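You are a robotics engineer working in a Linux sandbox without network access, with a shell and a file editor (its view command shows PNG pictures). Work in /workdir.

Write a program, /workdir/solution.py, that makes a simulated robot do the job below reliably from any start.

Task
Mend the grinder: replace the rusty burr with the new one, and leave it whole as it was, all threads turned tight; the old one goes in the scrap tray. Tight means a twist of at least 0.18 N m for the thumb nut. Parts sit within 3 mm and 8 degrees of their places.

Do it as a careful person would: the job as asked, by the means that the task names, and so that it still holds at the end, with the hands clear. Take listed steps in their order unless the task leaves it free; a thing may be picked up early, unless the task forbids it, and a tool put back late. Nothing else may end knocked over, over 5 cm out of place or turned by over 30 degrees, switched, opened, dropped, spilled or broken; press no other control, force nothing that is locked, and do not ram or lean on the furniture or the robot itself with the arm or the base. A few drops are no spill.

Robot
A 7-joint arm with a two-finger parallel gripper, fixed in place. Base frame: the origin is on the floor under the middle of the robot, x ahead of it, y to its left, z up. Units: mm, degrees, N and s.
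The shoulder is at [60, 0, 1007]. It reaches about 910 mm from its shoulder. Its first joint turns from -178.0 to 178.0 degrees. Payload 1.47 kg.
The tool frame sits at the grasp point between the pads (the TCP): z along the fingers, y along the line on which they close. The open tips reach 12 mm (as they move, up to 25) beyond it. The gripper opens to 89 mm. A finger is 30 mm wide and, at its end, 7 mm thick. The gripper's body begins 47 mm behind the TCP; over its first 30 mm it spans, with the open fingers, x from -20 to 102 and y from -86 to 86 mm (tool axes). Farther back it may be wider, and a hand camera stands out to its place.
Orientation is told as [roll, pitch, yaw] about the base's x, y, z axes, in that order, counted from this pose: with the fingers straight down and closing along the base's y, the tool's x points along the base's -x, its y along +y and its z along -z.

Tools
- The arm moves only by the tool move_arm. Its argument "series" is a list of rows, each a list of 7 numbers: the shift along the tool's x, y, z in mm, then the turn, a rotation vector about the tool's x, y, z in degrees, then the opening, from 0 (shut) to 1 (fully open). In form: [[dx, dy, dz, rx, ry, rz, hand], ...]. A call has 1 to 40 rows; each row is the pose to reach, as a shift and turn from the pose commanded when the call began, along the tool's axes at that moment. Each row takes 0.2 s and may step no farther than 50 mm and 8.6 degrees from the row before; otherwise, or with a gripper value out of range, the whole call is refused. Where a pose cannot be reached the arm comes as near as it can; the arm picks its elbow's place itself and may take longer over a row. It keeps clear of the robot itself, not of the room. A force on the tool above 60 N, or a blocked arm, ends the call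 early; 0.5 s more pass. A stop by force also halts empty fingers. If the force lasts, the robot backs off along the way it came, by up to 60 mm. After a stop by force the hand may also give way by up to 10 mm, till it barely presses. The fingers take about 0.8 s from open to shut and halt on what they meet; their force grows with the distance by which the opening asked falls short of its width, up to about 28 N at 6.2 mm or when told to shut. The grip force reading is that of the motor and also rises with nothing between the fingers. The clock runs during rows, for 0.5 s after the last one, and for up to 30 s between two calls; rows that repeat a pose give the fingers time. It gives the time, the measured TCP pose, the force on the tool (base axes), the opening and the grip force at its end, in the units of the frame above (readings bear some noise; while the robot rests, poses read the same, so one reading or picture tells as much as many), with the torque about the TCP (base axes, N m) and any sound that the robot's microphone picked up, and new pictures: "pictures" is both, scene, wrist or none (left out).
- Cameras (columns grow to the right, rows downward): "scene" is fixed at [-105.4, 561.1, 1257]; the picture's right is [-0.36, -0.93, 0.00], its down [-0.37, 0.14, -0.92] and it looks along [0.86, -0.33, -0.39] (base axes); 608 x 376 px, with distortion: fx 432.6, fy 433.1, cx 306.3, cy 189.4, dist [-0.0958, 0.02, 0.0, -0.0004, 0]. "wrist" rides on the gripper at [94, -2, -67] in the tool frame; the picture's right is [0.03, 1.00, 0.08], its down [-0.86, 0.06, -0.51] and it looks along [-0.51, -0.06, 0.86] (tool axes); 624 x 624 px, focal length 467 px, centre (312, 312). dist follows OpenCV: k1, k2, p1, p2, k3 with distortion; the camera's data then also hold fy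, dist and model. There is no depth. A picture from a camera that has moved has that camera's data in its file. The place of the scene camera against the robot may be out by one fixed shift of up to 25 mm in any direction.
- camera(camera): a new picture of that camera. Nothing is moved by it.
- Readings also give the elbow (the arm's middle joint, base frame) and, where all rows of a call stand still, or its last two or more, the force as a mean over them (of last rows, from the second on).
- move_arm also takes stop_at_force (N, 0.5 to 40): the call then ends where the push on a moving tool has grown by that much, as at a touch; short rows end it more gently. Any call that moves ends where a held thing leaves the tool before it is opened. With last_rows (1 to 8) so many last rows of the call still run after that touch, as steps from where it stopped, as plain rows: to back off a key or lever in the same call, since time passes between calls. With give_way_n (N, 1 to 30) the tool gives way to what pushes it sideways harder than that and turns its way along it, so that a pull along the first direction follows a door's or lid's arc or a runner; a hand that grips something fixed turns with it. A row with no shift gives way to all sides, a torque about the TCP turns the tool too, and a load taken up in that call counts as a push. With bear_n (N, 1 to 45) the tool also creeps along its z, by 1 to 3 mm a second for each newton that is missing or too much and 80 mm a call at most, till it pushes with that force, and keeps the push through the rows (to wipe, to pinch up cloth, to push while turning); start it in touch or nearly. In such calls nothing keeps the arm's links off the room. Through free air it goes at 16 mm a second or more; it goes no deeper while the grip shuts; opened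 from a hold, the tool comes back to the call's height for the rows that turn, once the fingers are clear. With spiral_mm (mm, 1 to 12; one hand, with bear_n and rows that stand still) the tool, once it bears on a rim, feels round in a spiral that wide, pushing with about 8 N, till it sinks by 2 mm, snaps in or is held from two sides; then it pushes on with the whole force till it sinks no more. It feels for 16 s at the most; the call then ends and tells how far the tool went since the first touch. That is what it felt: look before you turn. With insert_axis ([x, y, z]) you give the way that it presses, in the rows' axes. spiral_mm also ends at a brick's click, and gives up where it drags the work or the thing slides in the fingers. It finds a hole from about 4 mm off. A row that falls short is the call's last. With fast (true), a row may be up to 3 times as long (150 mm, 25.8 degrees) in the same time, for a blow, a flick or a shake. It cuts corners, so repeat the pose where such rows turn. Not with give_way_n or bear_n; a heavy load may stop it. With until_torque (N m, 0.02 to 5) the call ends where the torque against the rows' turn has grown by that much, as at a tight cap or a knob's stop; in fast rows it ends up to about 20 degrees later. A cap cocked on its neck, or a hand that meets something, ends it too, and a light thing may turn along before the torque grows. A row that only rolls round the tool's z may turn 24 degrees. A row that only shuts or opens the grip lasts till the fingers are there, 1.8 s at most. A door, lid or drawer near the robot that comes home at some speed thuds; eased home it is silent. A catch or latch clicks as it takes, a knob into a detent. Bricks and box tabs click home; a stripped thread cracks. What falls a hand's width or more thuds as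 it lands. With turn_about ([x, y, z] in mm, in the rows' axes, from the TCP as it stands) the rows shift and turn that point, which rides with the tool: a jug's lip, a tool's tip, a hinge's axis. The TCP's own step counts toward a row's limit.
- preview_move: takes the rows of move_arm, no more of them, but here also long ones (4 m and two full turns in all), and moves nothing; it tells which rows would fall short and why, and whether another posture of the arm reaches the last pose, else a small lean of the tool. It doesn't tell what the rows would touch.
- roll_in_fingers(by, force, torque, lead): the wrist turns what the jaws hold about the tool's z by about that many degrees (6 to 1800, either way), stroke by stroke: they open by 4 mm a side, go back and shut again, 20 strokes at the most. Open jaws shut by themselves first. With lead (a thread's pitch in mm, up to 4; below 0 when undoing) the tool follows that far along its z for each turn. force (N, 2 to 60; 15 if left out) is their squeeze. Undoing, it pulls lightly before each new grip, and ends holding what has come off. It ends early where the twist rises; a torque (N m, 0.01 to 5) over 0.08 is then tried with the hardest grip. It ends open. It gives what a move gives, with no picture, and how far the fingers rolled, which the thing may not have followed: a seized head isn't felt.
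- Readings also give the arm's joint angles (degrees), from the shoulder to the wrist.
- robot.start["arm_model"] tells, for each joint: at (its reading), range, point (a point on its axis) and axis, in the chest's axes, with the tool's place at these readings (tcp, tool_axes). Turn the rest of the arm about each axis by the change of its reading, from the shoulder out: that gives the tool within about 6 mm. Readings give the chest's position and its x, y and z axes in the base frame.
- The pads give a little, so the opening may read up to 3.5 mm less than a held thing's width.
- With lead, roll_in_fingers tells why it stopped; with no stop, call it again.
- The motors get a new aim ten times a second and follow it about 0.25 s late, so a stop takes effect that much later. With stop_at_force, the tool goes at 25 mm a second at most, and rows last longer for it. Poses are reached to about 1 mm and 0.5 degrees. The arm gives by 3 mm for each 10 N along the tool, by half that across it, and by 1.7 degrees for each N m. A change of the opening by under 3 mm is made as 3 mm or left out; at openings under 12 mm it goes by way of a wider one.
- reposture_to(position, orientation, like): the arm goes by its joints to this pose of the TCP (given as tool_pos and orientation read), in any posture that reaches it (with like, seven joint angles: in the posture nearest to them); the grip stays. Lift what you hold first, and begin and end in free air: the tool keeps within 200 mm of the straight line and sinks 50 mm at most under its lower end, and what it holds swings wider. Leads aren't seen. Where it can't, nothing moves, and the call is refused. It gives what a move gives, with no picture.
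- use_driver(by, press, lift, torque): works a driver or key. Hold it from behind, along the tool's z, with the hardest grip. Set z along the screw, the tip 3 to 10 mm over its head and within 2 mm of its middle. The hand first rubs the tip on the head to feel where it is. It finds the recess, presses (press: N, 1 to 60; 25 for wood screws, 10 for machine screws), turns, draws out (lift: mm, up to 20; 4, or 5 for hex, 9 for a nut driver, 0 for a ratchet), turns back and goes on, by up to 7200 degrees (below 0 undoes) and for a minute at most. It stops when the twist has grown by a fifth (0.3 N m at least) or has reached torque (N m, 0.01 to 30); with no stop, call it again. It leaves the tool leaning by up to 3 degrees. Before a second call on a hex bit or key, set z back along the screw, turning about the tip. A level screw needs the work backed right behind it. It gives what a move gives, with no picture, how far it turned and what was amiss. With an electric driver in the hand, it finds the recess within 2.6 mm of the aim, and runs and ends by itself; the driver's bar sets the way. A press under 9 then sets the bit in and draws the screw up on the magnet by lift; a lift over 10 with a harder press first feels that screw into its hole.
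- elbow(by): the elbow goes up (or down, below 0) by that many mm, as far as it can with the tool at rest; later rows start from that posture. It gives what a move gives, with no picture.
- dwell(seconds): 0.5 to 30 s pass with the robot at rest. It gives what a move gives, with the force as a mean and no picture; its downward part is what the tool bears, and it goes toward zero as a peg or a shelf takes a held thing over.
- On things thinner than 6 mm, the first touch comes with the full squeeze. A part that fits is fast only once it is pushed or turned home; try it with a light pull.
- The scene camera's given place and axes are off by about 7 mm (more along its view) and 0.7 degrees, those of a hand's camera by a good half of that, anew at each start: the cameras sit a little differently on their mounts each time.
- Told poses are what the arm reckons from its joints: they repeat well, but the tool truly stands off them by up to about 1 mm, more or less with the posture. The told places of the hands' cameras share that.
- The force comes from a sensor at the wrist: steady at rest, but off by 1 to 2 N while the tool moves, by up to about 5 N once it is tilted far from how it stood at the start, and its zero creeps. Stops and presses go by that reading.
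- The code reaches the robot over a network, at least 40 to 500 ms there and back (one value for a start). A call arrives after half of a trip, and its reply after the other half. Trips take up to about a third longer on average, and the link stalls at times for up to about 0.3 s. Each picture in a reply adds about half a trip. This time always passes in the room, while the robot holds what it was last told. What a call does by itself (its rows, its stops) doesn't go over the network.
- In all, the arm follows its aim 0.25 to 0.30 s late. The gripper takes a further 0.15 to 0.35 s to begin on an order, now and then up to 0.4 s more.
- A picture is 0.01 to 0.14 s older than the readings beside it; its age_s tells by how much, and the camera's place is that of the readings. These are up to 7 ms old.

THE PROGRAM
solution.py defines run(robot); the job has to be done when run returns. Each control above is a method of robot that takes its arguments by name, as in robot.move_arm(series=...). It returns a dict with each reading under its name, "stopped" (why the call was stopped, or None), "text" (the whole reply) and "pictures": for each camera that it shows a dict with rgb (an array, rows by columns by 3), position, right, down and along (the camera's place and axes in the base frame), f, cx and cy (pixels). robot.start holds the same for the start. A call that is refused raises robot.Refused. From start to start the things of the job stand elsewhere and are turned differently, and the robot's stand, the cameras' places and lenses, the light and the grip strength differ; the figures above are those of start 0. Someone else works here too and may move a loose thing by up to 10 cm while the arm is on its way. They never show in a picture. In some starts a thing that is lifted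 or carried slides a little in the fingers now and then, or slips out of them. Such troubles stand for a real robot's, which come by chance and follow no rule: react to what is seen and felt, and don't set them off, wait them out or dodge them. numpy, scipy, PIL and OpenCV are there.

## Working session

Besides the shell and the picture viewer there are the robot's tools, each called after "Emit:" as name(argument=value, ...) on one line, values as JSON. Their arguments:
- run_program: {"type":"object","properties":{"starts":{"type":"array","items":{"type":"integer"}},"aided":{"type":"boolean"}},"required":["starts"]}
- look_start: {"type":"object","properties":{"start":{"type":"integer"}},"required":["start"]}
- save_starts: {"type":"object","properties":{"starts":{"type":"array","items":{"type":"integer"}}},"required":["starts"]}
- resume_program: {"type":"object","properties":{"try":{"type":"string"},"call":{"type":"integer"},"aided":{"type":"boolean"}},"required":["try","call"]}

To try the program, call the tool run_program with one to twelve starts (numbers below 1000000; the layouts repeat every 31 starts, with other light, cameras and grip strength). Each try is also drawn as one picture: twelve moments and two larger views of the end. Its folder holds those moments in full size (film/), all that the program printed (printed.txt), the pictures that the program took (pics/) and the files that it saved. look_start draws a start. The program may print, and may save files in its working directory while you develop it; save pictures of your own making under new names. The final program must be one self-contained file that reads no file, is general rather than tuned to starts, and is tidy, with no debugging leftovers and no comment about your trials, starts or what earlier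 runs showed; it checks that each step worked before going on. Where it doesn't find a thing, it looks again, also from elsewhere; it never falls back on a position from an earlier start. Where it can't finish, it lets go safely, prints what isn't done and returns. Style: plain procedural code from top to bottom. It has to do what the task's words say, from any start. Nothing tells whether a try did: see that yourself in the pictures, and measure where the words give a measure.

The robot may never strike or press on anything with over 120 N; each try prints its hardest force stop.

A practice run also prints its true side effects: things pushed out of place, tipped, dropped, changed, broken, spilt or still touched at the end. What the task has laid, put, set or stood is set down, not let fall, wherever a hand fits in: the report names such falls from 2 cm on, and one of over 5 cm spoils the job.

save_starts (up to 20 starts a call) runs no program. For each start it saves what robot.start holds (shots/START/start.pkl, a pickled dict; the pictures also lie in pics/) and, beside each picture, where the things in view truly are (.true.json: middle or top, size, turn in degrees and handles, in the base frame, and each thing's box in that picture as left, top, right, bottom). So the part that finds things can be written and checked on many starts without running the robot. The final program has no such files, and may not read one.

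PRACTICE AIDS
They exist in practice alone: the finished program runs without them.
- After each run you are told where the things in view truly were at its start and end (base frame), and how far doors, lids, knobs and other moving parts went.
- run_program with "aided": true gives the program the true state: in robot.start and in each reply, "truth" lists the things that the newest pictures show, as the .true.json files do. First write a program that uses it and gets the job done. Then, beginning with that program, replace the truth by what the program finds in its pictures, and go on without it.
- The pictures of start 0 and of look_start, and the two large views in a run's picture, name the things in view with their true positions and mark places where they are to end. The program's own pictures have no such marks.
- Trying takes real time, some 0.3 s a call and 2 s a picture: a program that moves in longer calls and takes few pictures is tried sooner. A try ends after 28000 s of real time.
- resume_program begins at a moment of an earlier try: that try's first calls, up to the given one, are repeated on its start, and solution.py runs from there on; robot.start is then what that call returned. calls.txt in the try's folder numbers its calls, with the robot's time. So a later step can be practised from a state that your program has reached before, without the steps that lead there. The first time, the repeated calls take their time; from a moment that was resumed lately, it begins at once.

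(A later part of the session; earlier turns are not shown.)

```bash
cd /workdir && cat src/f_handle.py
```

```text
# ---------------------------------------------------------------- taking and putting

# For each part: its width where it is gripped, the height of the pads' lowest corner, and the tool's tilts.
# A burr can only be held by its foot, and the tool leans so that the shaft passes in front of the hand.
GRIPS = {"thumb nut": (26, 3.5, (0, 10, 20)), "crank": (20, 1.8, (0, 5, -5)), "hopper": (21, 54, (0, 5, 10, 15)),
         "rusty burr": (37, 0.0, (45,)), "new burr": (37, 0.0, (45,))}
# Where each part is gripped when it lies tipped over, and its width there.
SIDES = {"thumb nut": ((0, 0, 11), 26), "crank": ((86, 0, 31), 25), "hopper": ((0, 0, 62), 22),
         "rusty burr": ((0, 0, 6), 37), "new burr": ((0, 0, 6), 37)}
# The height above its seat from which a part is guided by the shaft, so that it may be pushed home.
GUIDED = {"new burr": 55, "hopper": 14, "crank": 7, "thumb nut": 0}
# The height above its seat at which a part may be let go: the nut rests on the top of its thread.
SEATED = {"new burr": 3.5, "hopper": 3.5, "crank": 3.5, "thumb nut": 10}


def tipped(name):
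    return tilt_of(poses[name]) > 20


def width_of(name):
    return (SIDES[name][1] if tipped(name) else GRIPS[name][0]) * state["scale"]


def grip_on(name, yaw, tilt):
    """The tool's pose in the frame of an upright part."""
    width, height, _ = GRIPS[name]
    side = -1 if tilt >= 0 else 1
    past_axis = np.interp(abs(tilt), [8, 15, 30, 45], [15, 7.5, 3.5, 3])
    corner = frame((side * past_axis, 0, height * state["scale"]), turn((0, -tilt, 0)) @ np.diag([1.0, -1.0, -1.0]))
    return upright((0, 0, 0), yaw) @ corner @ frame((-side * 15, 0, -fingertip(width * state["scale"])))


def awkwardness(tool, name, rise):
    """A cost of working at this tool pose and rising from it: for reach, twist, a straight wrist and obstacles."""
    twist = twist_of(tool)
    forearm = 0.6 * heading(bearing(tool[:3, 3] - SHOULDER)) - 0.8 * UP
    bend = np.degrees(np.arccos(min(tool[:3, 2] @ forearm, 1)))
    points = apply(tool, hand_points(GRIPS[name][0] + 10))
    stack = [other for other in poses if apart(poses[other], tool) < 25 or other == name]
    return (5 * max(stretch(shifted(tool, UP * rise)) + 3 - ARM_SPAN, 0) + 0.3 * max(330 - stretch(tool), 0)
            + abs(twist - state["favoured twist"]) / 20 + 20 * max(abs(twist) - 160, 0) + 2 * max(33 - bend, 0)
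            + 10 * min(want_of_room(points, relief(6, stack)), 30))


def wanted_yaw(name):
    return bearing(poses["grinder"][:3, 0]) + state["yaws"][name]


def levelled(pose):
    return frame(pose[:3, 3], turn(-swing(pose[:3, 2])) @ pose[:3, :3])


def way_off(name):
    """How far a part has to rise from its seat to be clear of the shaft."""
    return (SHAFT_TOP - SEATS[name]) * state["scale"] + 7


def side_grip(name):
    """The handiest tool pose for taking a tipped part, with the fingers closing along the axis that it fell about."""
    place, choices = apply(poses[name], np.array(SIDES[name][0]) * state["scale"]), []
    top = bearing(poses[name][:3, 2]) - bearing(place - SHOULDER) if tilt_of(poses[name]) < 160 else 0
    for twist, lean, cost in ((0, -20, 0), (0, -10, 10), (0, 0, 30), (0, 25, 70),
                              (180, 58, 5), (180, 48, 20), (180, 0, 50), (180, -15, 70)):
        tool = hand_at(place, top + twist) @ frame(axes=turn((0, lean, 0))) @ frame((3, 0, -20))
        choices.append((cost + awkwardness(tool, name, 0), tool))
    return min(choices, key=lambda choice: choice[0])[1]


def choose_grip(name, destination):
    """The handiest tool pose for taking a part to its destination."""
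    if tipped(name):
        return side_grip(name)
    pose, choices = levelled(poses[name]), []
    if on_shaft(pose):
        pose[:2, 3] = poses["grinder"][:2, 3]
    outward = bearing(pose[:3, 3] - SHOULDER) - bearing(pose[:3, 0])
    tilts = (0,) if name == "thumb nut" and on_shaft(pose) else GRIPS[name][2]
    for yaw in (0, 180) if name == "crank" else outward + np.arange(-150, 151, 15):
        for tilt in tilts:
            grip = grip_on(name, yaw, tilt)
            cost = awkwardness(pose @ grip, name, way_off(name) if on_shaft(pose) else 0)
            cost += 2 * abs(tilt - tilts[0]) + 30 * (name == "crank" and yaw == 180)
            if destination == "shaft" and name in state["yaws"]:
                cost += awkwardness(seat_of(name, wanted_yaw(name)) @ grip, name, way_off(name))
            choices.append((cost, pose @ grip))
    return min(choices, key=lambda choice: choice[0])[1]


def reach_for(robot, name, destination):
    """Bring the open fingers round a part."""
    if not any(inspect(robot, name, twist_of(choose_grip(name, destination))) for _ in range(3)):
        raise Setback(f"the {name} can't be made out")
    tool, opening = choose_grip(name, destination), width_of(name) + (14 if tipped(name) else 10)
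    state["opening"] = opening
    travel(robot, cleared(tool, opening), 0.6)
    set_opening(robot, opening)
    if feel(robot, shifted(tool, UP * 4), 4):
        raise Setback(f"the fingers met something above the {name}")
    to_floor = GRIPS[name][1] == 0
    feel(robot, shifted(tool, UP * -3 * to_floor), 3, 1.2)
    if state["tool"][2, 3] > tool[2, 3] + 2.5:
        raise Setback(f"the fingers don't get down beside the {name}")


def grasp(robot, name):
    """Shut the fingers on a part, and measure how it sits in them."""
    set_opening(robot, 0)
    if not -7 < state["width"] - width_of(name) < 4:
        raise Setback(f"the fingers missed the {name}")
    pose, drooping = poses[name], name == "crank" and on_shaft(poses[name])
    if drooping:
        # Without the nut the crank hangs askew, and would jam on the shaft's square.
        move(robot, turned_about(state["tool"], apply(pose, (0, 0, 5)), -4.5 * pose[:3, 1]), 1)
        pose = levelled(pose)
    if not tipped(name):
        across = state["tool"][:3, 1]
        pose = shifted(pose, across * ((state["tool"][:3, 3] - pose[:3, 3]) @ across))
        seen, quality = fit(name, pose, [take_view(robot)], (0.4, 0.4, 2, 3 * drooping, 3 * drooping, 5))
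        pose = seen if quality >= SURE[name] else pose
    state.update(held=name, hold=np.linalg.inv(state["tool"]) @ pose)


def roll(robot, angle, step=24.0, **options):
    """Turn the upright tool about its own axis, anticlockwise as seen from above; return why it stopped early."""
    angles = np.linspace(0, -angle, max(int(np.ceil(abs(angle) / step)), 1) + 1)[1:]
    return send_rows(robot, [[0, 0, 0, 0, 0, part] for part in angles], **options)["stopped"]


def regrip_nut(robot, twist):
    """Let go of the nut, wind the wrist to this twist, and grip again on the shaft's axis."""
    set_opening(robot, GRIPS["thumb nut"][0] * state["scale"] + 10)
    move(robot, shifted(state["tool"], UP * 2), 1.5)
    if roll(robot, twist - twist_of(state["tool"]), until_torque=0.1):
        raise Setback("the open fingers met something beside the thumb nut")
    view = take_view(robot)
    if not track("grinder", view) and not (spot("grinder", view) and apart(poses["grinder"], state["tool"]) < 5):
        raise Setback("the grinder has shifted")
    track("thumb nut", view, 2)
    place = np.append(poses["grinder"][:2, 3], (poses["thumb nut"] @ grip_on("thumb nut", 0, 0))[2, 3])
    move(robot, hand_at(place, twist), 0.5)
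    set_opening(robot, 0)
    if abs(state["width"] - GRIPS["thumb nut"][0] * state["scale"]) > 4:
        raise Setback("the fingers missed the thumb nut")


def bear_down(robot, force):
    """Push on what is gripped, or ease off, till the tool bears down with about this force."""
    for _ in range(5):
        missing = force - state["reply"]["contact_force"][2]
        if abs(missing) < 1 + 0.15 * force:
            return
        send(robot, [shifted(state["tool"], -UP * missing * share) for share in (0.2, 0.4)])


def turn_nut(robot, angle, step, force, **options):
    """Turn the gripped nut while bearing down on it, and ease off again; return why the turn stopped early."""
    bear_down(robot, force)
    stopped = roll(robot, angle, step, **options)
    bear_down(robot, 0)
    return stopped


def unscrew(robot):
    """Undo the nut stroke by stroke till a light pull lifts it. The grinder is held down while it breaks loose."""
    regrip_nut(robot, 0)
    turn_nut(robot, 25, 4, 12)
    for _ in range(18):
        regrip_nut(robot, -STROKE / 2)
        hold = np.linalg.inv(state["tool"]) @ poses["thumb nut"]
        roll(robot, STROKE)
        free = not feel(robot, shifted(state["tool"], UP * 5), 4, 0.8)
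        poses["thumb nut"] = state["tool"] @ hold
        if free:
            state.update(held="thumb nut", hold=hold)
            return
    raise Setback("the thumb nut does not come off")


def take(robot, name, destination):
    """Grip a part and lift it clear, the nut by way of its thread."""
    reach_for(robot, name, destination)
    threaded = on_shaft(poses[name])
    if name == "thumb nut" and threaded:
        unscrew(robot)
    else:
        grasp(robot, name)
    rise = way_off(name) - gap_under(name) if threaded else 12
    if feel(robot, shifted(state["tool"], UP * rise), 8):
        raise Setback(f"the {name} catches on its way up")


def holding_at(pose):
    """The tool pose that has the held part at this pose."""
    return pose @ np.linalg.inv(state["hold"])


def handy_pose(place, rise):
    """An upright pose of the held part at a place, turned as suits the arm best there and so much higher."""
    outward = bearing(place - SHOULDER) - bearing(np.linalg.inv(state["hold"])[:3, 0])
    choices = [upright(place, outward + twist) for twist in range(-150, 151, 15)]
    return min(choices, key=lambda pose: awkwardness(holding_at(pose), state["held"], rise)
               + swept(state["tool"], holding_at(pose)) / 12)


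def check_hold(view):
    """See whether the held part has plainly slid in the fingers, and if so, how."""
    name = state["held"]
    _, as_before = fit(name, poses[name], [view], (0.2, 0.2, 0.5, 0, 0, 1), reaches=(4, 3))
    pose, quality = max((fit(name, shifted(poses[name], -UP * drop), [view], (0.5, 0.5, 4, tilt, tilt, 4),
                             reaches=(20, 8, 3)) for tilt in (0, 5) for drop in (0, 6)),
                        key=lambda found: found[1] - 0.03 * tilt_of(np.linalg.inv(poses[name]) @ found[0]) ** 0.7)
    if quality > max(SURE[name], as_before + 0.25):
        poses[name], state["hold"] = pose, np.linalg.inv(state["tool"]) @ pose


def let_go(robot):
    """Open the fingers a little, rise clear of all things and open them fully."""
    state["held"] = None
    set_opening(robot, max(state["width"] + 9, state["opening"], 30))
    glide(robot, cleared(shifted(state["tool"], UP * 10), state["width"]), 20)
    state["opening"] = FULL_OPENING


def parking_place(name):
    """A roomy place on the bench, near the grinder and well within reach. The larger parts get the first choice."""
    room = CELL * ndimage.distance_transform_edt(state["bare"] & (relief(15) < state["bench"]))
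    cost = np.interp(np.linalg.norm(CELLS - SHOULDER[:2], axis=2), [300, 430, 600, 690, 780], [100, 0, 0, 14, 100])
    cost += 0.08 * np.linalg.norm(CELLS - poses["grinder"][:2, 3], axis=2)
    for part in [part for part in ("hopper", "crank") if part in stacked()] + [name]:
        score = np.minimum(room, 100 if part in ("hopper", "crank") else 90) - cost
        place = CELLS[np.unravel_index(np.argmax(score), score.shape)]
        room = np.minimum(room, np.linalg.norm(CELLS - place, axis=2) - 60)
    return np.append(place, state["bench"])


def set_down(robot, place):
    """Stand the held part on the bench or in the tray, with its middle at this place."""
    name, pose = state["held"], handy_pose(place, 32)
    if name == "crank":
        pose = pose @ frame((-42, 0, 0))
    travel(robot, holding_at(shifted(pose, UP * 32)))
    check_hold(take_view(robot))
    if feel(robot, holding_at(shifted(pose, UP * 10)), 4):
        state["bare"] &= np.linalg.norm(CELLS - place[:2], axis=2) > 40
        raise Setback(f"something is in the way of the {name}")
    feel(robot, holding_at(shifted(pose, UP * -12)), 3.5, 1.5)
    let_go(robot)
    poses[name] = pose


def stand_up(robot):
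    """Turn the tipped part in the fingers as near to upright as the hand allows, and put it on the bench."""
    name, top = state["held"], state["hold"][:3, 2]
    place = parking_place(name) + UP * 65
    tool = hand_at(place) @ frame(axes=turn((0, np.clip(bearing((-top[2], top[0])), -22, 62), 0)))
    corners = np.vstack(corners_of(name, tool @ state["hold"]))
    tool = shifted(tool, place - (corners.min(0) + corners.max(0)) / 2)
    move(robot, shifted(state["tool"], UP * 40))
    travel(robot, tool)
    feel(robot, shifted(tool, UP * -65), 2.5, 2)
    let_go(robot)


def stir(robot):
    """Rub the held part lightly round on the edge that it has met, so that it slips over it."""
    radii = np.interp(range(22), [2, 8, 18, 21], [0, 0.9, 1.3, 0])
    path = [shifted(state["tool"], radius * heading(50 * k) - UP * min(0.7 * k, 2)) for k, radius in enumerate(radii)]
    send(robot, path, stop_at_force=10)


def lower_on_shaft(robot, seat):
    """Lower the held part to its seat, feeling round wherever it stops short; tell whether it got there."""
    name = state["held"]
    height, lowest, middle, pokes = way_off(name) - 2, np.inf, np.zeros(3), 0
    while pokes < 14:
        aim = middle + 0.75 * np.sqrt(pokes) * heading(137.5 * pokes)
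        move(robot, holding_at(shifted(seat, aim + UP * height)), 0.35)
        feel(robot, holding_at(shifted(seat, aim - UP * 5)), 3.5, 2)
        if gap_under(name) > SEATED[name]:
            stir(robot)
            guided = gap_under(name) < GUIDED[name] * state["scale"]
            feel(robot, holding_at(shifted(seat, aim - UP * 3)), 9 if guided else 3.5, 2)
        gap = gap_under(name)
        if gap <= SEATED[name]:
            return True
        if gap < lowest - 4:
            lowest, middle, pokes = gap, aim, 0
        height, pokes = gap + 2, pokes + 1
        move(robot, shifted(state["tool"], UP * 2), 1)
    return False


def thread_on(robot):
    """Bring the held part over the shaft, lower it and let go of it."""
    name = state["held"]
    for _ in range(3):
        seat = (seat_of(name, wanted_yaw(name)) if name in state["yaws"]
                else handy_pose(seat_of(name, 0)[:3, 3], way_off(name) + 6))
        travel(robot, holding_at(shifted(seat, UP * (way_off(name) + 6))))
        view = take_view(robot)
        if track("grinder", view):
            break
        search(robot, "grinder")
    else:
        raise Setback("the grinder can't be made out")
    check_hold(view)
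    seat = seat_of(name, wanted_yaw(name) if name in state["yaws"] else bearing(seat[:3, 0]))
    if not lower_on_shaft(robot, seat):
        raise Setback(f"the {name} does not go down the shaft")
    gap = gap_under(name)
    let_go(robot)
    poses[name] = shifted(seat, UP * gap * (name == "thumb nut"))


def is_at(name, destination):
    pose = poses[name]
    if destination == "shaft":
        turned = abs(wrap(bearing(pose[:3, 0]) - wanted_yaw(name))) if name in state["yaws"] else 0
        return on_shaft(pose) and gap_under(name) < SEATED[name] + 1 and turned < 7
    floor = (floor_at(middle_of(name)) - state["bench"]) / state["scale"]
    return not on_shaft(pose) and (0 < floor < 10 if destination == "tray" else floor == 0)


def free_the_hand(robot):
    """Set down whatever is held, and draw back. What sticks on the shaft is left there."""
    if state["held"]:
        if not feel(robot, cleared(shifted(state["tool"], UP * 2), state["width"]), 8):
            if state["hold"][2, 2] > -0.5 or state["hold"][0, 2] < -0.35:
                stand_up(robot)
            else:
                set_down(robot, parking_place(state["held"]))
            return
        feel(robot, shifted(state["tool"], UP * -100), 4, 2)
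    let_go(robot)


def put(robot, destination):
    """Put the held part at its destination."""
    if destination == "shaft":
        thread_on(robot)
    elif destination == "tray":
        inspect(robot, "tray")
        set_down(robot, poses["tray"][:3, 3] + UP * TRAY_FLOOR)
    else:
        set_down(robot, parking_place(state["held"]))


def transfer(robot, name, destination):
    """Bring a part to the bench, the tray or the shaft, and see that it is there."""
    for attempt, twist in enumerate((0, 0, 0, 50, -50, 90, -90, 30, -30, 0)):
        state["favoured twist"] = twist
        try:
            if attempt:
                free_the_hand(robot)
                search(robot, name)
            if not is_at(name, destination):
                take(robot, name, destination)
                if tipped(name):
                    stand_up(robot)
                    continue
                put(robot, destination)
            if destination == "tray":
                inspect(robot, "tray")
            inspect(robot, name, twist_of(state["tool"]), 5)
            if is_at(name, destination):
                return
        except Setback as trouble:
            print(f"Trying again: {trouble}.")
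    raise Stuck(f"the {name} could not be brought to the {destination}")


def gap_under(name):
    return poses[name][2, 3] - seat_of(name, 0)[2, 3]


def run_down(robot):
    """Turn the nut down its thread till it meets the crank. Where it binds sooner, it is backed off."""
    for _ in range(24):
        regrip_nut(robot, STROKE / 2)
        high = gap_under("thumb nut") > 3.3
        if turn_nut(robot, -STROKE, 20 if high else 8, 3, until_torque=0.1):
            if not high:
                return
            for _ in range(2):
                regrip_nut(robot, -STROKE / 2)
                roll(robot, STROKE, 12)
    raise Setback("the thumb nut does not run down its thread")


def pull_tight(robot):
    """Turn the seated nut on, by the same two faces, till it bears a tight twist; return that twist."""
    yaw = bearing(poses["grinder"][:3, 0])
    for torque in np.repeat(TIGHT, 4):
        regrip_nut(robot, wrap(twist_of(state["tool"]), 180))
        dragged = abs(wrap(bearing(poses["grinder"][:3, 0]) - yaw))
        if dragged > 15:
            raise Stuck("the grinder turns along with the thumb nut")
        if "torque" in str(turn_nut(robot, -14, 1, min(9 + 2 * dragged, 25), until_torque=float(torque))):
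            return torque
    raise Setback("the thumb nut does not get tight")


def tighten(robot):
    for _ in range(4):
        try:
            reach_for(robot, "thumb nut", "shaft")
            run_down(robot)
            torque = pull_tight(robot)
            let_go(robot)
            print(f"The thumb nut is tightened to {torque} N m.")
            return
        except Setback as trouble:
            print(f"Trying again: {trouble}.")
            free_the_hand(robot)
            transfer(robot, "thumb nut", "shaft")
    raise Stuck("the thumb nut could not be tightened")


# ---------------------------------------------------------------- the job

STEPS = [("thumb nut", "bench"), ("crank", "bench"), ("hopper", "bench"), ("rusty burr", "tray"),
         ("new burr", "shaft"), ("hopper", "shaft"), ("crank", "shaft"), ("thumb nut", "shaft")]


def begin(robot):
    """Take in the first readings and look round."""
    poses.clear()
    state.clear()
    state.update({"grey": np.full(3, 100.0), "mount": np.eye(4), "scale": 1.0, "calibrated": False, "held": None,
                  "paper": np.float32(0), "yaws": {}, "opening": FULL_OPENING, "cramped": False, "favoured twist": 0})
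    note(robot.start)
    picture = robot.start["pictures"]["wrist"]
    eye = frame(picture["position"], np.column_stack([picture["right"], picture["down"], picture["along"]]))
    state.update(bracket=np.linalg.inv(state["tool"]) @ eye, bench=state["tool"][2, 3] - 400)
    for _ in range(3):
        try:
            survey(robot)
            return
        except Setback as trouble:
            print(f"Trying again: {trouble}.")
    raise Stuck("the bench could not be surveyed")


def last_look(robot):
    """Look at the rebuilt grinder, if need be from several sides; return the parts not seen in their places."""
    amiss = []
    for name in ("hopper", "crank", "thumb nut"):
        for twist in (0, 90, -90):
            poses[name] = seat_of(name, wanted_yaw(name) if name in state["yaws"] else 0)
            if inspect(robot, name, twist) and is_at(name, "shaft") and gap_under(name) < 3:
                break
        else:
            amiss.append(name)
    return amiss


def withdraw(robot):
    """Empty the hand, if need be right where it is, and take it clear of the bench."""
    try:
        free_the_hand(robot)
    except Setback:
        if state["held"]:
            feel(robot, shifted(state["tool"], UP * -450), 3)
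        let_go(robot)
    straighten(robot)


def run(robot):
    undone = [f"{name} to the {destination}" for name, destination in STEPS] + ["tighten the thumb nut", "last look"]
    try:
        begin(robot)
        for name, destination in STEPS:
            transfer(robot, name, destination)
            undone.pop(0)
        tighten(robot)
        undone.pop(0)
        undone = [f"{name} into its place" for name in last_look(robot)]
    except (Setback, Stuck) as trouble:
        print(f"Giving up: {trouble}.")
    try:
        withdraw(robot)
    except Setback as trouble:
        undone.append(f"hand clear ({trouble})")
    print(f"Not done: {', '.join(undone)}." if undone else "The grinder is mended.")
```

```bash
cd /workdir && cat dev/build.sh dev/ed.py dev/wrap.py dev/resume.py dev/off.py dev/sf.py dev/t4.py; ls dev runs | head -150
```

```text
#!/bin/bash
cd /workdir
cat src/*.py > solution.py
if [ "$1" != "final" ]; then cat dev/wrap.py $@ >> solution.py; fi
python3 -m py_compile solution.py && wc -l solution.py
import glob
def sub(old,new,count=1):
    hits=[p for p in glob.glob('/workdir/src/*.py') if old in open(p).read()]
    assert len(hits)==1,(hits,old[:60])
    s=open(hits[0]).read(); assert s.count(old)==count,(s.count(old),old[:60])
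    open(hits[0],'w').write(s.replace(old,new))
def fn(name,new):
    """replace a whole top-level function"""
    hits=[p for p in glob.glob('/workdir/src/*.py') if f'def {name}(' in open(p).read()]
    assert len(hits)==1,(hits,name)
    s=open(hits[0]).read(); a=s.index(f'def {name}('); b=s.find('\n\n\n',a); b=len(s) if b<0 else b+3
    open(hits[0],'w').write(s[:a]+(new.strip('\n')+('\n\n\n' if name!='run' else '\n') if new else '')+s[b:])


# ======== dev logging ========
import pickle as _pk, time as _tm, traceback as _tb
np.set_printoptions(precision=1,suppress=True,linewidth=200)
_L=open('log.txt','w'); _D={'fits':[],'views':[],'snaps':[]}; _C={'q':0,'n':0,'truth':{},'depth':0}
def _log(*a): print('%3d %5.0f'%(_C['n'],state.get('reply',{}).get('clock',0)),'  '*_C['depth'],*a,file=_L); _L.flush()
def _p(p): return '(%.1f %.1f %.1f y%.1f t%.1f)'%(*p[:3,3],bearing(p[:3,0]),tilt_of(p))
class _Robot:
    def __init__(s,r): s._r=r; s.start=r.start; s.Refused=r.Refused
    def __getattr__(s,n):
        f=getattr(s._r,n)
        def g(**k):
            try: r=f(**k)
            except s.Refused as e:
                _C['n']+=1; _log('REFUSED',n,e); raise
            _C['n']+=1
            for t in r.get('truth') or []: _C['truth'][t['name']]=dict(t,n=_C['n'])
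            if 'tool_pos' in r:
                print('%3d %5.0f'%(_C['n'],r['clock']),n,len(k.get('series',[])),{a:b for a,b in k.items() if a!='series'},r['tool_pos'],r['orientation'],'F',r['contact_force'],'T',r['ft_torque'],'w',r['gripper_width'],'J',[round(x) for x in r['joint angles']],r['stopped'] or '',file=_M); _M.flush()
            if n=='roll_in_fingers': _log('roll',k,r['stopped'],r['tool_pos'],r['orientation'],[l for l in r['text'].split('\n') if l.split(':')[0] not in ('clock','tool_pos','orientation','joint angles','elbow','chest position','chest axes','grasp_force',"joints allow a turn about the tool's z of")])
            elif 'sound' in r.get('text',''): _log('sound',[l for l in r['text'].split('\n') if 'sound' in l])
            return r
        return g
_M=open('moves.txt','w')
def _truth(name):
    t=_C['truth'].get({'grinder':'coffee grinder','tray':'scrap tray'}.get(name,name))
    return '' if not t or t['n']<_C['n']-1 else 'TRUE %s z%s y%s t%s'%(t['centre'][:2],t['foot_top_z'][0],t['yaw'],t['tilt'])
def _wrap(fn,post=None,pre=False):
    f=globals()[fn]
    def g(*a,**k):
        args=[x for x in a if isinstance(x,str)]
        if pre: _log('>',fn,*args); _C['depth']+=1
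        try: r=f(*a,**k)
        except Setback as e:
            if pre: _log('SETBACK',e)
            raise
        finally:
            if pre: _C['depth']-=1
        if post: post(a,r)
        return r
    globals()[fn]=g
def _snap(a,r): _D['snaps'].append((_C['n'],[x for x in a if isinstance(x,str)],_pk.dumps(({k:v for k,v in state.items() if k!='reply'},poses))))
def _view(a,r):
    r['id']=len(_D['views']); _D['views'].append((_C['n'],{k:v for k,v in a[0].items() if k!='rgb'},a[1],a[2],state['grey'].copy()))
def _fit(a,r): _C['q']=r[1]; _D['fits'].append((_C['n'],a[0],a[1],[v['id'] for v in a[2]],r[0],r[1],state['mount'],state['scale'],a[4] if len(a)>4 else None))
def _hold():
    h=state['hold']; return 'hold %s %s'%(h[:3,3],turn_vector(h[:3,:3]@turn(-UP*(bearing(h[0,:3])*-1))@np.diag([1.,-1,-1])))
_wrap('make_view',_view); _wrap('fit',_fit)
_wrap('track',lambda a,r:_log('track',a[0],r,'q%.2f'%_C['q'],_p(poses[a[0]]),_truth(a[0])))
_wrap('spot',lambda a,r:_log('spot',a[0],r,_p(poses[a[0]]) if r else '',_truth(a[0])))
_wrap('calibrate',lambda a,r:_log('calibrate',r is not None,'s%.3f'%state['scale'],state['mount'][:3,3],turn_vector(state['mount'][:3,:3]),{k:_p(v) for k,v in poses.items()},_truth('thumb nut'),_truth('grinder')))
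_wrap('grasp',lambda a,r:_log('grasp',a[1],'w',state['width'],'q%.2f'%_C['q'],_hold(),_truth(a[1])))
_wrap('check_hold',lambda a,r:_log('check_hold','q%.2f'%_C['q'],_hold(),_p(poses[state['held']]),_truth(state['held'])))
_wrap('feel',lambda a,r:_log('feel',r,'tool-target',state['tool'][:3,3]-a[1][:3,3],'F',state['reply']['contact_force']))
for _n in ('stand_up','last_look','search','thread_on','set_down','free_the_hand','tighten'): _wrap(_n,None,True)
for _n in ('transfer','survey'): _wrap(_n,_snap,True)
_run=run
def _resume(robot):
    import base64,zlib
    _,SCENE,n,k,blob=min(RESUME,key=lambda r:np.linalg.norm(np.array(r[0])-robot.start['tool_pos'])); st,ps=_pk.loads(zlib.decompress(base64.b64decode(blob))); state.update({'cramped':False,'favoured twist':0}); state.update(st); poses.update(ps); _C['n']=n
    robot.start['pictures']['scene']={'position':SCENE}
    note(robot.start); _D['snaps']=[None]*(k+1)
    if 'experiment' in globals(): return experiment(robot)
    try:
        for name,dest in STEPS[k:]: transfer(robot,name,dest)
        tighten(robot); print(last_look(robot)); withdraw(robot)
    except (Setback,Stuck) as e: print('Giving up',e)
def run(robot):
    try: (_resume if 'RESUME' in globals() else _run)(_Robot(robot))
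    except Exception: print(_tb.format_exc()[-900:])
    finally: _pk.dump(_D,open('dev.pkl','wb')); _log('END',{k:_p(v) for k,v in poses.items()})
import sys,pickle,base64,zlib,json,glob,os
exec(open('/workdir/dev/off.py').read())
R=[];X=[]
for a in sys.argv[1:]:
    if ':' not in a: X.append(a); continue
    t,k=a.split(':'); k=int(k); d='/workdir/runs/'+t; reset(); D=load_run(d)
    n,args,blob=D['snaps'][k]
    st,ps=pickle.loads(blob)
    if st['bare'].shape!=CELLS.shape[:2]:
        rechart(D); st.update(bare=state['bare'],paper=state['paper']); blob=pickle.dumps((st,ps))
    pos=json.load(open(sorted(glob.glob('/workdir/runs/*_'+t.split('_')[1]+'/pics/000_scene.json'))[0]))['position']
    R.append((pickle.loads(blob)[0]['tool'][:3,3].tolist(),pos,n,k,base64.b64encode(zlib.compress(blob))))
    print(t,'resume at call',n,'after',args)
open('/tmp/res.py','w').write('RESUME=%r\n'%R); os.system('/workdir/dev/build.sh /tmp/res.py '+' '.join(X))
import glob, pickle, sys, time
for _f in sorted(glob.glob('/workdir/src/*.py')): exec(compile(open(_f).read(),_f,'exec'))
sys.path.insert(0,'/workdir/dev')
from mont import mont
np.set_printoptions(precision=2,suppress=True,linewidth=170)
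def toolof(r): return frame(r['tool_pos'],Rotation.from_euler('xyz',r['orientation'],degrees=True).as_matrix()@np.diag([-1.,1,-1]))
def reset():
    state.clear(); poses.clear(); state.update(grey=np.array([130.,130,130]),mount=np.eye(4),scale=1.0,calibrated=False,held=None,paper=np.float32(0),yaws={})
def views_of(d):
    L=pickle.load(open(d+'/log.pkl','rb'))
    return [make_view(r['cam'],toolof(r),r['gripper_width']) for r in L],L
def tscale(T):
    g=T['coffee grinder']; return sum(g['size'])/(134+142+173)*0.95/0.9386
def draw(view,items,others=None,z=1,crop=None,hide=True):
    im=(np.clip(view['colour']/1.7,0,1)**0.75*255).astype(np.uint8)[:,:,::-1].copy()
    im=cv2.resize(im,None,fx=z,fy=z,interpolation=cv2.INTER_CUBIC)
    m=hidden_by(view,others or {})
    allp=[]
    for n,p in items.items():
        for cue,pts,sp,no in outline(view,n,p,m):
            allp.append(sp)
            for q in sp:
                x,y=((q+0.5)*z).astype(int); im[y,x]=(255,0,255); im[y,x-1]=(255,0,255)
    if hide:
        cs,_=cv2.findContours(cv2.resize(m,None,fx=z,fy=z,interpolation=cv2.INTER_NEAREST),cv2.RETR_LIST,cv2.CHAIN_APPROX_NONE); cv2.drawContours(im,cs,-1,(255,255,0))
    if crop and allp:
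        a=np.vstack(allp); c=(a.min(0)+a.max(0))/2*z
        im=cv2.getRectSubPix(im,(crop,crop),(float(int(c[0]))+.5,float(int(c[1]))+.5))
    return im
import os
def load_run(d):
    D=pickle.load(open(d+'/dev.pkl','rb')); D['dir']=d; D['cache']={}; return D
def view_at(D,n):
    for i,(k,pic,tool,width,grey) in enumerate(D['views']):
        if k==n:
            if i not in D['cache']:
                state['grey']=grey.copy(); pic=dict(pic); pic['rgb']=cv2.imread([f for f in sorted(glob.glob(D['dir']+'/pics/*_wrist.png'),key=lambda f:int(os.path.basename(f).split('_')[0])) if '/000_' not in f][i])[:,:,::-1]
                D['cache'][i]=make_view(pic,tool,width); D['cache'][i]['id']=i
            return D['cache'][i]
def best_fit(D,n,name):
    F=[f for f in D['fits'] if f[0]==n and f[1]==name]; f=max(F,key=lambda f:f[5])
    state.update(mount=f[6],scale=f[7],calibrated=True); return f
def show_fit(D,n,name,z=2,crop=380):
    f=best_fit(D,n,name); im=draw(view_at(D,n),{name:f[4]},f[8],z=z,crop=crop)
    cv2.putText(im,'%d %s %.2f'%(n,name,f[5]),(3,14),0,0.5,(0,255,255)); return im
def rechart(D):
    n,_,blob=D['snaps'][0]; st,ps=pickle.loads(blob); state.update(st); poses.clear(); poses.update(ps)
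    l=[l for l in open(D['dir']+'/log.txt') if 'calibrate True' in l][0]; n=int(l.split()[0])
    ns=[v[0] for v in D['views'] if v[0]<=n][:-3]
    chart([view_at(D,k) for k in ns])
exec(open('/workdir/dev/off.py').read())
reset(); ims=[]
N={'n':'thumb nut','c':'crank','h':'hopper','r':'rusty burr','b':'new burr','g':'grinder','w':'grinder with hopper'}
for a in sys.argv[1:]:
    if '_start' in a: D=load_run('/workdir/runs/'+a); continue
    n,name,*z=a.split(':'); ims.append(show_fit(D,int(n),N[name],float(z[0]) if z else 2))
mont(ims,4,'/tmp/m.png')
exec(open('/workdir/dev/off.py').read())
import re
# re-spot parts in the views in which they were tracked; report misses against the truth
for d in sorted(glob.glob('/workdir/runs/%s*'%sys.argv[1])):
    reset(); D=load_run(d); out=[]; t0=time.time(); k=0
    for l in open(d+'/log.txt'):
        m=re.search(r'^ *(\d+).*(track|spot) (%s) .*TRUE \[([-\d.]+), ([-\d.]+)\] z([\d.]+) y([-\d.]+) t(\d+)'%sys.argv[2],l)
        if not m: continue
        k+=1
        if k>int(sys.argv[3]): break
        n=int(m[1]); name=m[3]; T=np.array(m.groups()[3:],float)
        sn=[s for s in D['snaps'] if s and s[0]<n][-1]; st,ps=pickle.loads(sn[2]); state.update(st); poses.clear(); poses.update(ps)
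        ok=spot(name,view_at(D,n)); p=poses[name]; D['cache'].clear()
        e=middle_of(name)[:2]-T[:2]
        out.append('%d:'%n+('MISS' if not ok else '%.0f/%.0f/%.0f'%(np.linalg.norm(e),wrap(bearing(p[:3,0])-T[3],180) if name in('hopper','crank') else 0,tilt_of(p)-T[4])))
    print(d[-8:],' '.join(out),'%.1fs'%((time.time()-t0)/max(k,1)),flush=True)
dev:
build.sh
c
cal.pkl
dims.py
e1.py
ed.py
lib.py
mont.py
off.py
r_burr.py
r_crank.py
r_more.py
refine.py
resume.py
sf.py
t1.py
t2.py
t3.py
t4.py
t5.py
t6.py
t7.py
t8.py
t9.py
v.py
wrap.py

runs:
003_start0
004_start0
005_start11
006_start11
007_start11
008_start11
009_start11
010_start11
010_start2
011_start12
011_start14
011_start19
011_start2
011_start4
011_start6
011_start7
011_start9
012_start2
013_start0
013_start1
013_start13
013_start15
013_start2
013_start22
013_start27
013_start3
013_start4
013_start5
013_start6
013_start9
014_start11
014_start13
014_start4
015_start0
015_start11
015_start13
015_start4
016_start11
016_start22
016_start4
017_start11
018_start11
019_start11
020_start11
021_start0
021_start1
021_start13
021_start2
021_start22
021_start3
021_start4
021_start5
021_start6
021_start7
021_start8
021_start9
022_start5
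023_start5
024_start10
024_start11
024_start12
024_start14
024_start15
024_start16
024_start17
024_start18
024_start19
024_start20
024_start21
024_start23
025_start13
025_start16
025_start19
025_start24
025_start25
025_start26
025_start27
025_start28
025_start29
025_start3
025_start30
025_start9
026_start19
```

```bash
cd /workdir && grep -n "" runs/026_start19/log.txt | sed -n '60,200p' | cut -c1-190
```

```text
60:307   640      feel True tool-target [-0.1 -0.2  4.4] F [0.1, -0.5, -2.0]
61:311   646    track grinder True q0.92 (474.4 398.7 744.5 y50.1 t0.0) TRUE [472.0, 396.0] z746.0 y-40.0 t0
62:311   646    track hopper True q0.84 (474.9 399.2 822.6 y139.4 t0.0) TRUE [475.0, 399.0] z823.0 y-41.0 t0
63:311   646  > transfer crank shaft
64:314   651    track crank True q0.90 (594.6 322.0 744.5 y-16.7 t0.0) TRUE [636.0, 310.0] z746.0 y-17.0 t0
65:321   663    feel False tool-target [-0.3  0.1  0.2] F [-0.1, -0.1, 0.2]
66:322   665    feel False tool-target [-0.3 -0.1  0.4] F [-0.1, -0.3, 0.1]
67:324   668    grasp crank w 17.6 q0.95 hold [ 0.6  0.3 24.6] [-0.1 -0.4  0. ] TRUE [636.0, 310.0] z746.0 y-16.0 t0
68:325   670    feel False tool-target [0.3 0.1 0.2] F [-0.1, -0.5, -0.4]
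69:325   670    > thread_on
70:328   675      track grinder True q0.66 (474.3 398.5 744.5 y50.0 t0.0) TRUE [472.0, 396.0] z746.0 y-40.0 t0
71:328   675      check_hold q0.92 hold [ 0.6  0.3 24.6] [-0.1 -0.4  0. ] (474.9 399.1 923.7 y-40.1 t0.4) TRUE [508.0, 371.0] z922.0 y-40.0 t0
72:332   683      feel True tool-target [0.1 0.2 6.9] F [-0.1, -0.4, 0.9]
73:336   688    track grinder True q0.88 (474.2 398.7 744.5 y50.1 t0.0) TRUE [472.0, 396.0] z746.0 y-40.0 t0
74:336   688    track crank True q0.71 (474.3 399.0 887.8 y-39.6 t4.8) TRUE [509.0, 370.0] z879.0 y-40.0 t5
75:336   688  > transfer thumb nut shaft
76:339   694    track thumb nut True q0.69 (632.4 189.9 766.0 y115.0 t137.8) TRUE [636.0, 183.0] z741.0 y-21.0 t90
77:345   708    feel False tool-target [ 0.1  0.  -0.2] F [-0.3, -0.5, 0.2]
78:346   710    feel False tool-target [ 0.1 -0.2  0. ] F [-0.2, -0.4, -0.1]
79:347   712    grasp thumb nut w 26.0 q0.69 hold [-12.6   0.   15.2] [-153.6   -0.7   92.3] TRUE [635.0, 182.0] z741.0 y-21.0 t90
80:348   713    feel False tool-target [-0.1 -0.3  0.2] F [-0.4, -0.4, -0.5]
81:348   713    > stand_up
82:353   730      feel True tool-target [-0.4 -0.4 15. ] F [-0.8, -0.2, 1.1]
83:355   735    > free_the_hand
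84:357   738    > search thumb nut
85:361   746      spot thumb nut True (657.0 334.9 765.4 y77.8 t135.1) TRUE [656.0, 327.0] z739.0 y44.0 t53
86:363   749      spot thumb nut True (663.0 326.6 765.2 y-12.0 t134.4) TRUE [656.0, 327.0] z739.0 y44.0 t53
87:364   750    track thumb nut True q0.77 (663.0 327.0 765.2 y-5.4 t134.5) TRUE [656.0, 327.0] z739.0 y44.0 t53
88:367   756    feel False tool-target [ 0.5  0.  -0.3] F [0.0, -0.5, 0.3]
89:368   758    feel False tool-target [0.2 0.  0.6] F [-0.2, 0.0, 0.0]
90:369   760    grasp thumb nut w 26.3 q0.77 hold [ 4.3 -0.  13.1] [-166.     0.1  -69.1] TRUE [656.0, 327.0] z739.0 y44.0 t54
91:370   762    feel False tool-target [-0.4 -0.3 -0.1] F [0.0, 0.0, -0.6]
92:370   762    > stand_up
93:375   775      feel True tool-target [-5.3 -1.8 15.8] F [0.1, -0.2, 0.2]
94:377   778    > free_the_hand
95:379   781    > search thumb nut
96:381   784      spot thumb nut True (655.2 322.6 765.4 y-74.2 t135.3) TRUE [655.0, 330.0] z739.0 y77.0 t53
97:383   787      spot thumb nut True (654.7 322.8 765.2 y-77.2 t134.7) TRUE [655.0, 330.0] z739.0 y77.0 t53
98:384   788    track thumb nut True q0.85 (654.1 322.8 765.5 y-85.1 t135.6) TRUE [655.0, 330.0] z739.0 y77.0 t53
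99:388   799    feel False tool-target [-0.4 -0.  -0.4] F [0.1, -0.3, 0.1]
100:389   801    feel False tool-target [-0.2 -0.   0.4] F [0.1, -0.2, 0.0]
101:390   803    grasp thumb nut w 26.3 q0.85 hold [-12.3  -0.1  14.3] [-160.    -0.2   81.9] TRUE [655.0, 330.0] z739.0 y77.0 t54
102:391   804    feel False tool-target [ 0.1 -0.7  0.3] F [0.2, -0.3, -1.0]
103:391   804    > stand_up
104:394   810      SETBACK the thumb nut slipped out of the fingers
105:394   810    > free_the_hand
106:396   813    > search thumb nut
107:398   816      spot thumb nut True (654.6 322.0 765.4 y-128.3 t135.2) TRUE [660.0, 329.0] z741.0 y-87.0 t90
108:400   818      spot thumb nut True (659.6 328.4 744.5 y2.8 t0.0) TRUE [660.0, 329.0] z741.0 y-87.0 t90
109:401   820    track thumb nut True q0.66 (659.5 328.4 744.5 y3.3 t0.0) TRUE [660.0, 329.0] z741.0 y-87.0 t90
110:406   829    feel False tool-target [ 0.3 -0.1  0.1] F [-0.3, -0.3, 0.0]
111:407   831    feel False tool-target [ 0.   0.1 -0.3] F [0.0, -0.3, 0.1]
112:409   834    grasp thumb nut w 26.3 q0.56 hold [-0.2 -0.1 26.3] [-0.   0.5 -0. ] TRUE [660.0, 329.0] z741.0 y-87.0 t90
113:410   836    feel False tool-target [0.  0.2 0.2] F [-0.3, -0.2, -0.9]
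114:410   836    > thread_on
115:411   838      SETBACK the thumb nut slipped out of the fingers
116:411   838    > free_the_hand
117:413   841    > search thumb nut
118:415   845      spot thumb nut True (559.3 370.2 765.3 y11.6 t134.9) TRUE [552.0, 369.0] z741.0 y159.0 t90
119:417   848      spot thumb nut True (552.0 368.4 744.5 y-3.2 t0.0) TRUE [552.0, 369.0] z741.0 y159.0 t90
120:418   849    track thumb nut True q0.71 (551.9 368.6 744.5 y-2.9 t0.0) TRUE [552.0, 369.0] z741.0 y159.0 t90
121:421   857    feel True tool-target [  1.1   0.2 163. ] F [0.2, -0.3, 1.1]
122:421   857    > free_the_hand
123:423   859    > search thumb nut
124:425   863      spot thumb nut True (552.2 368.3 744.5 y-2.1 t0.0) TRUE [552.0, 369.0] z741.0 y159.0 t90
125:427   865      spot thumb nut True (544.8 365.4 765.2 y-155.0 t134.4) TRUE [552.0, 369.0] z741.0 y159.0 t90
126:428   867    track thumb nut True q0.57 (544.6 366.0 765.2 y-165.1 t134.6) TRUE [552.0, 369.0] z741.0 y159.0 t90
127:433   876    feel True tool-target [ -0.6  -1.  152.6] F [0.2, 0.3, 1.3]
128:433   876    > free_the_hand
129:435   879    > search thumb nut
130:437   883      spot thumb nut True (544.8 366.0 765.3 y-167.1 t135.0) TRUE [552.0, 369.0] z741.0 y159.0 t90
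131:439   886      spot thumb nut True (554.6 361.3 765.5 y-65.5 t135.7) TRUE [552.0, 369.0] z741.0 y159.0 t90
132:440   887    track thumb nut True q0.66 (554.0 361.0 765.4 y-75.1 t135.2) TRUE [552.0, 369.0] z741.0 y159.0 t90
133:443   896    feel True tool-target [  0.2   1.1 148. ] F [-0.3, 1.3, 2.3]
134:443   896    > free_the_hand
135:445   898    > search thumb nut
136:447   903      spot thumb nut True (552.3 368.3 744.5 y-2.0 t0.0) TRUE [552.0, 369.0] z741.0 y159.0 t90
137:449   906      spot thumb nut True (544.8 365.1 765.2 y-154.0 t134.4) TRUE [552.0, 369.0] z741.0 y159.0 t90
138:450   907    track thumb nut True q0.57 (544.5 365.7 765.2 y-165.7 t134.2) TRUE [552.0, 369.0] z741.0 y159.0 t90
139:454   916    feel True tool-target [ -0.7  -1.5 152. ] F [1.0, 0.3, 1.7]
140:454   916    > free_the_hand
141:456   919    > search thumb nut
142:458   922      spot thumb nut True (559.3 366.2 765.4 y-17.4 t135.4) TRUE [552.0, 369.0] z741.0 y159.0 t90
143:460   925      spot thumb nut True (544.9 365.4 765.4 y-155.4 t135.3) TRUE [552.0, 369.0] z741.0 y159.0 t90
144:461   926    track thumb nut True q0.79 (545.3 364.5 765.3 y-145.3 t135.1) TRUE [552.0, 369.0] z741.0 y159.0 t90
145:466   940    feel True tool-target [ 0.3 -0.9 69. ] F [0.4, -0.7, 0.4]
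146:466   940    > free_the_hand
147:468   944    > search thumb nut
148:470   948      spot thumb nut True (552.3 368.2 744.5 y-4.8 t0.0) TRUE [552.0, 369.0] z741.0 y159.0 t90
149:472   950      spot thumb nut True (544.9 365.3 765.4 y-155.2 t135.2) TRUE [552.0, 369.0] z741.0 y159.0 t90
150:473   952    track thumb nut True q0.62 (544.7 365.7 765.3 y-163.7 t134.8) TRUE [552.0, 369.0] z741.0 y159.0 t90
151:476   960    feel True tool-target [ -0.4  -1.5 151.5] F [2.0, -0.9, 1.6]
152:476   960  END {'grinder': '(474.2 398.7 744.5 y50.1 t0.0)', 'thumb nut': '(544.7 365.7 765.3 y-163.7 t134.8)', 'crank': '(474.3 399.0 887.8 y-39.6 t4.8)', 'hopper': '(474.7 399.2 822.6 
```

```bash
cd /workdir && python3 dev/sf.py 026_start19 339:n:4 361:n:4 364:n:4 381:n:4 384:n:4 398:n:4 401:n:4 415:n:4
```

```text
(no output)
```

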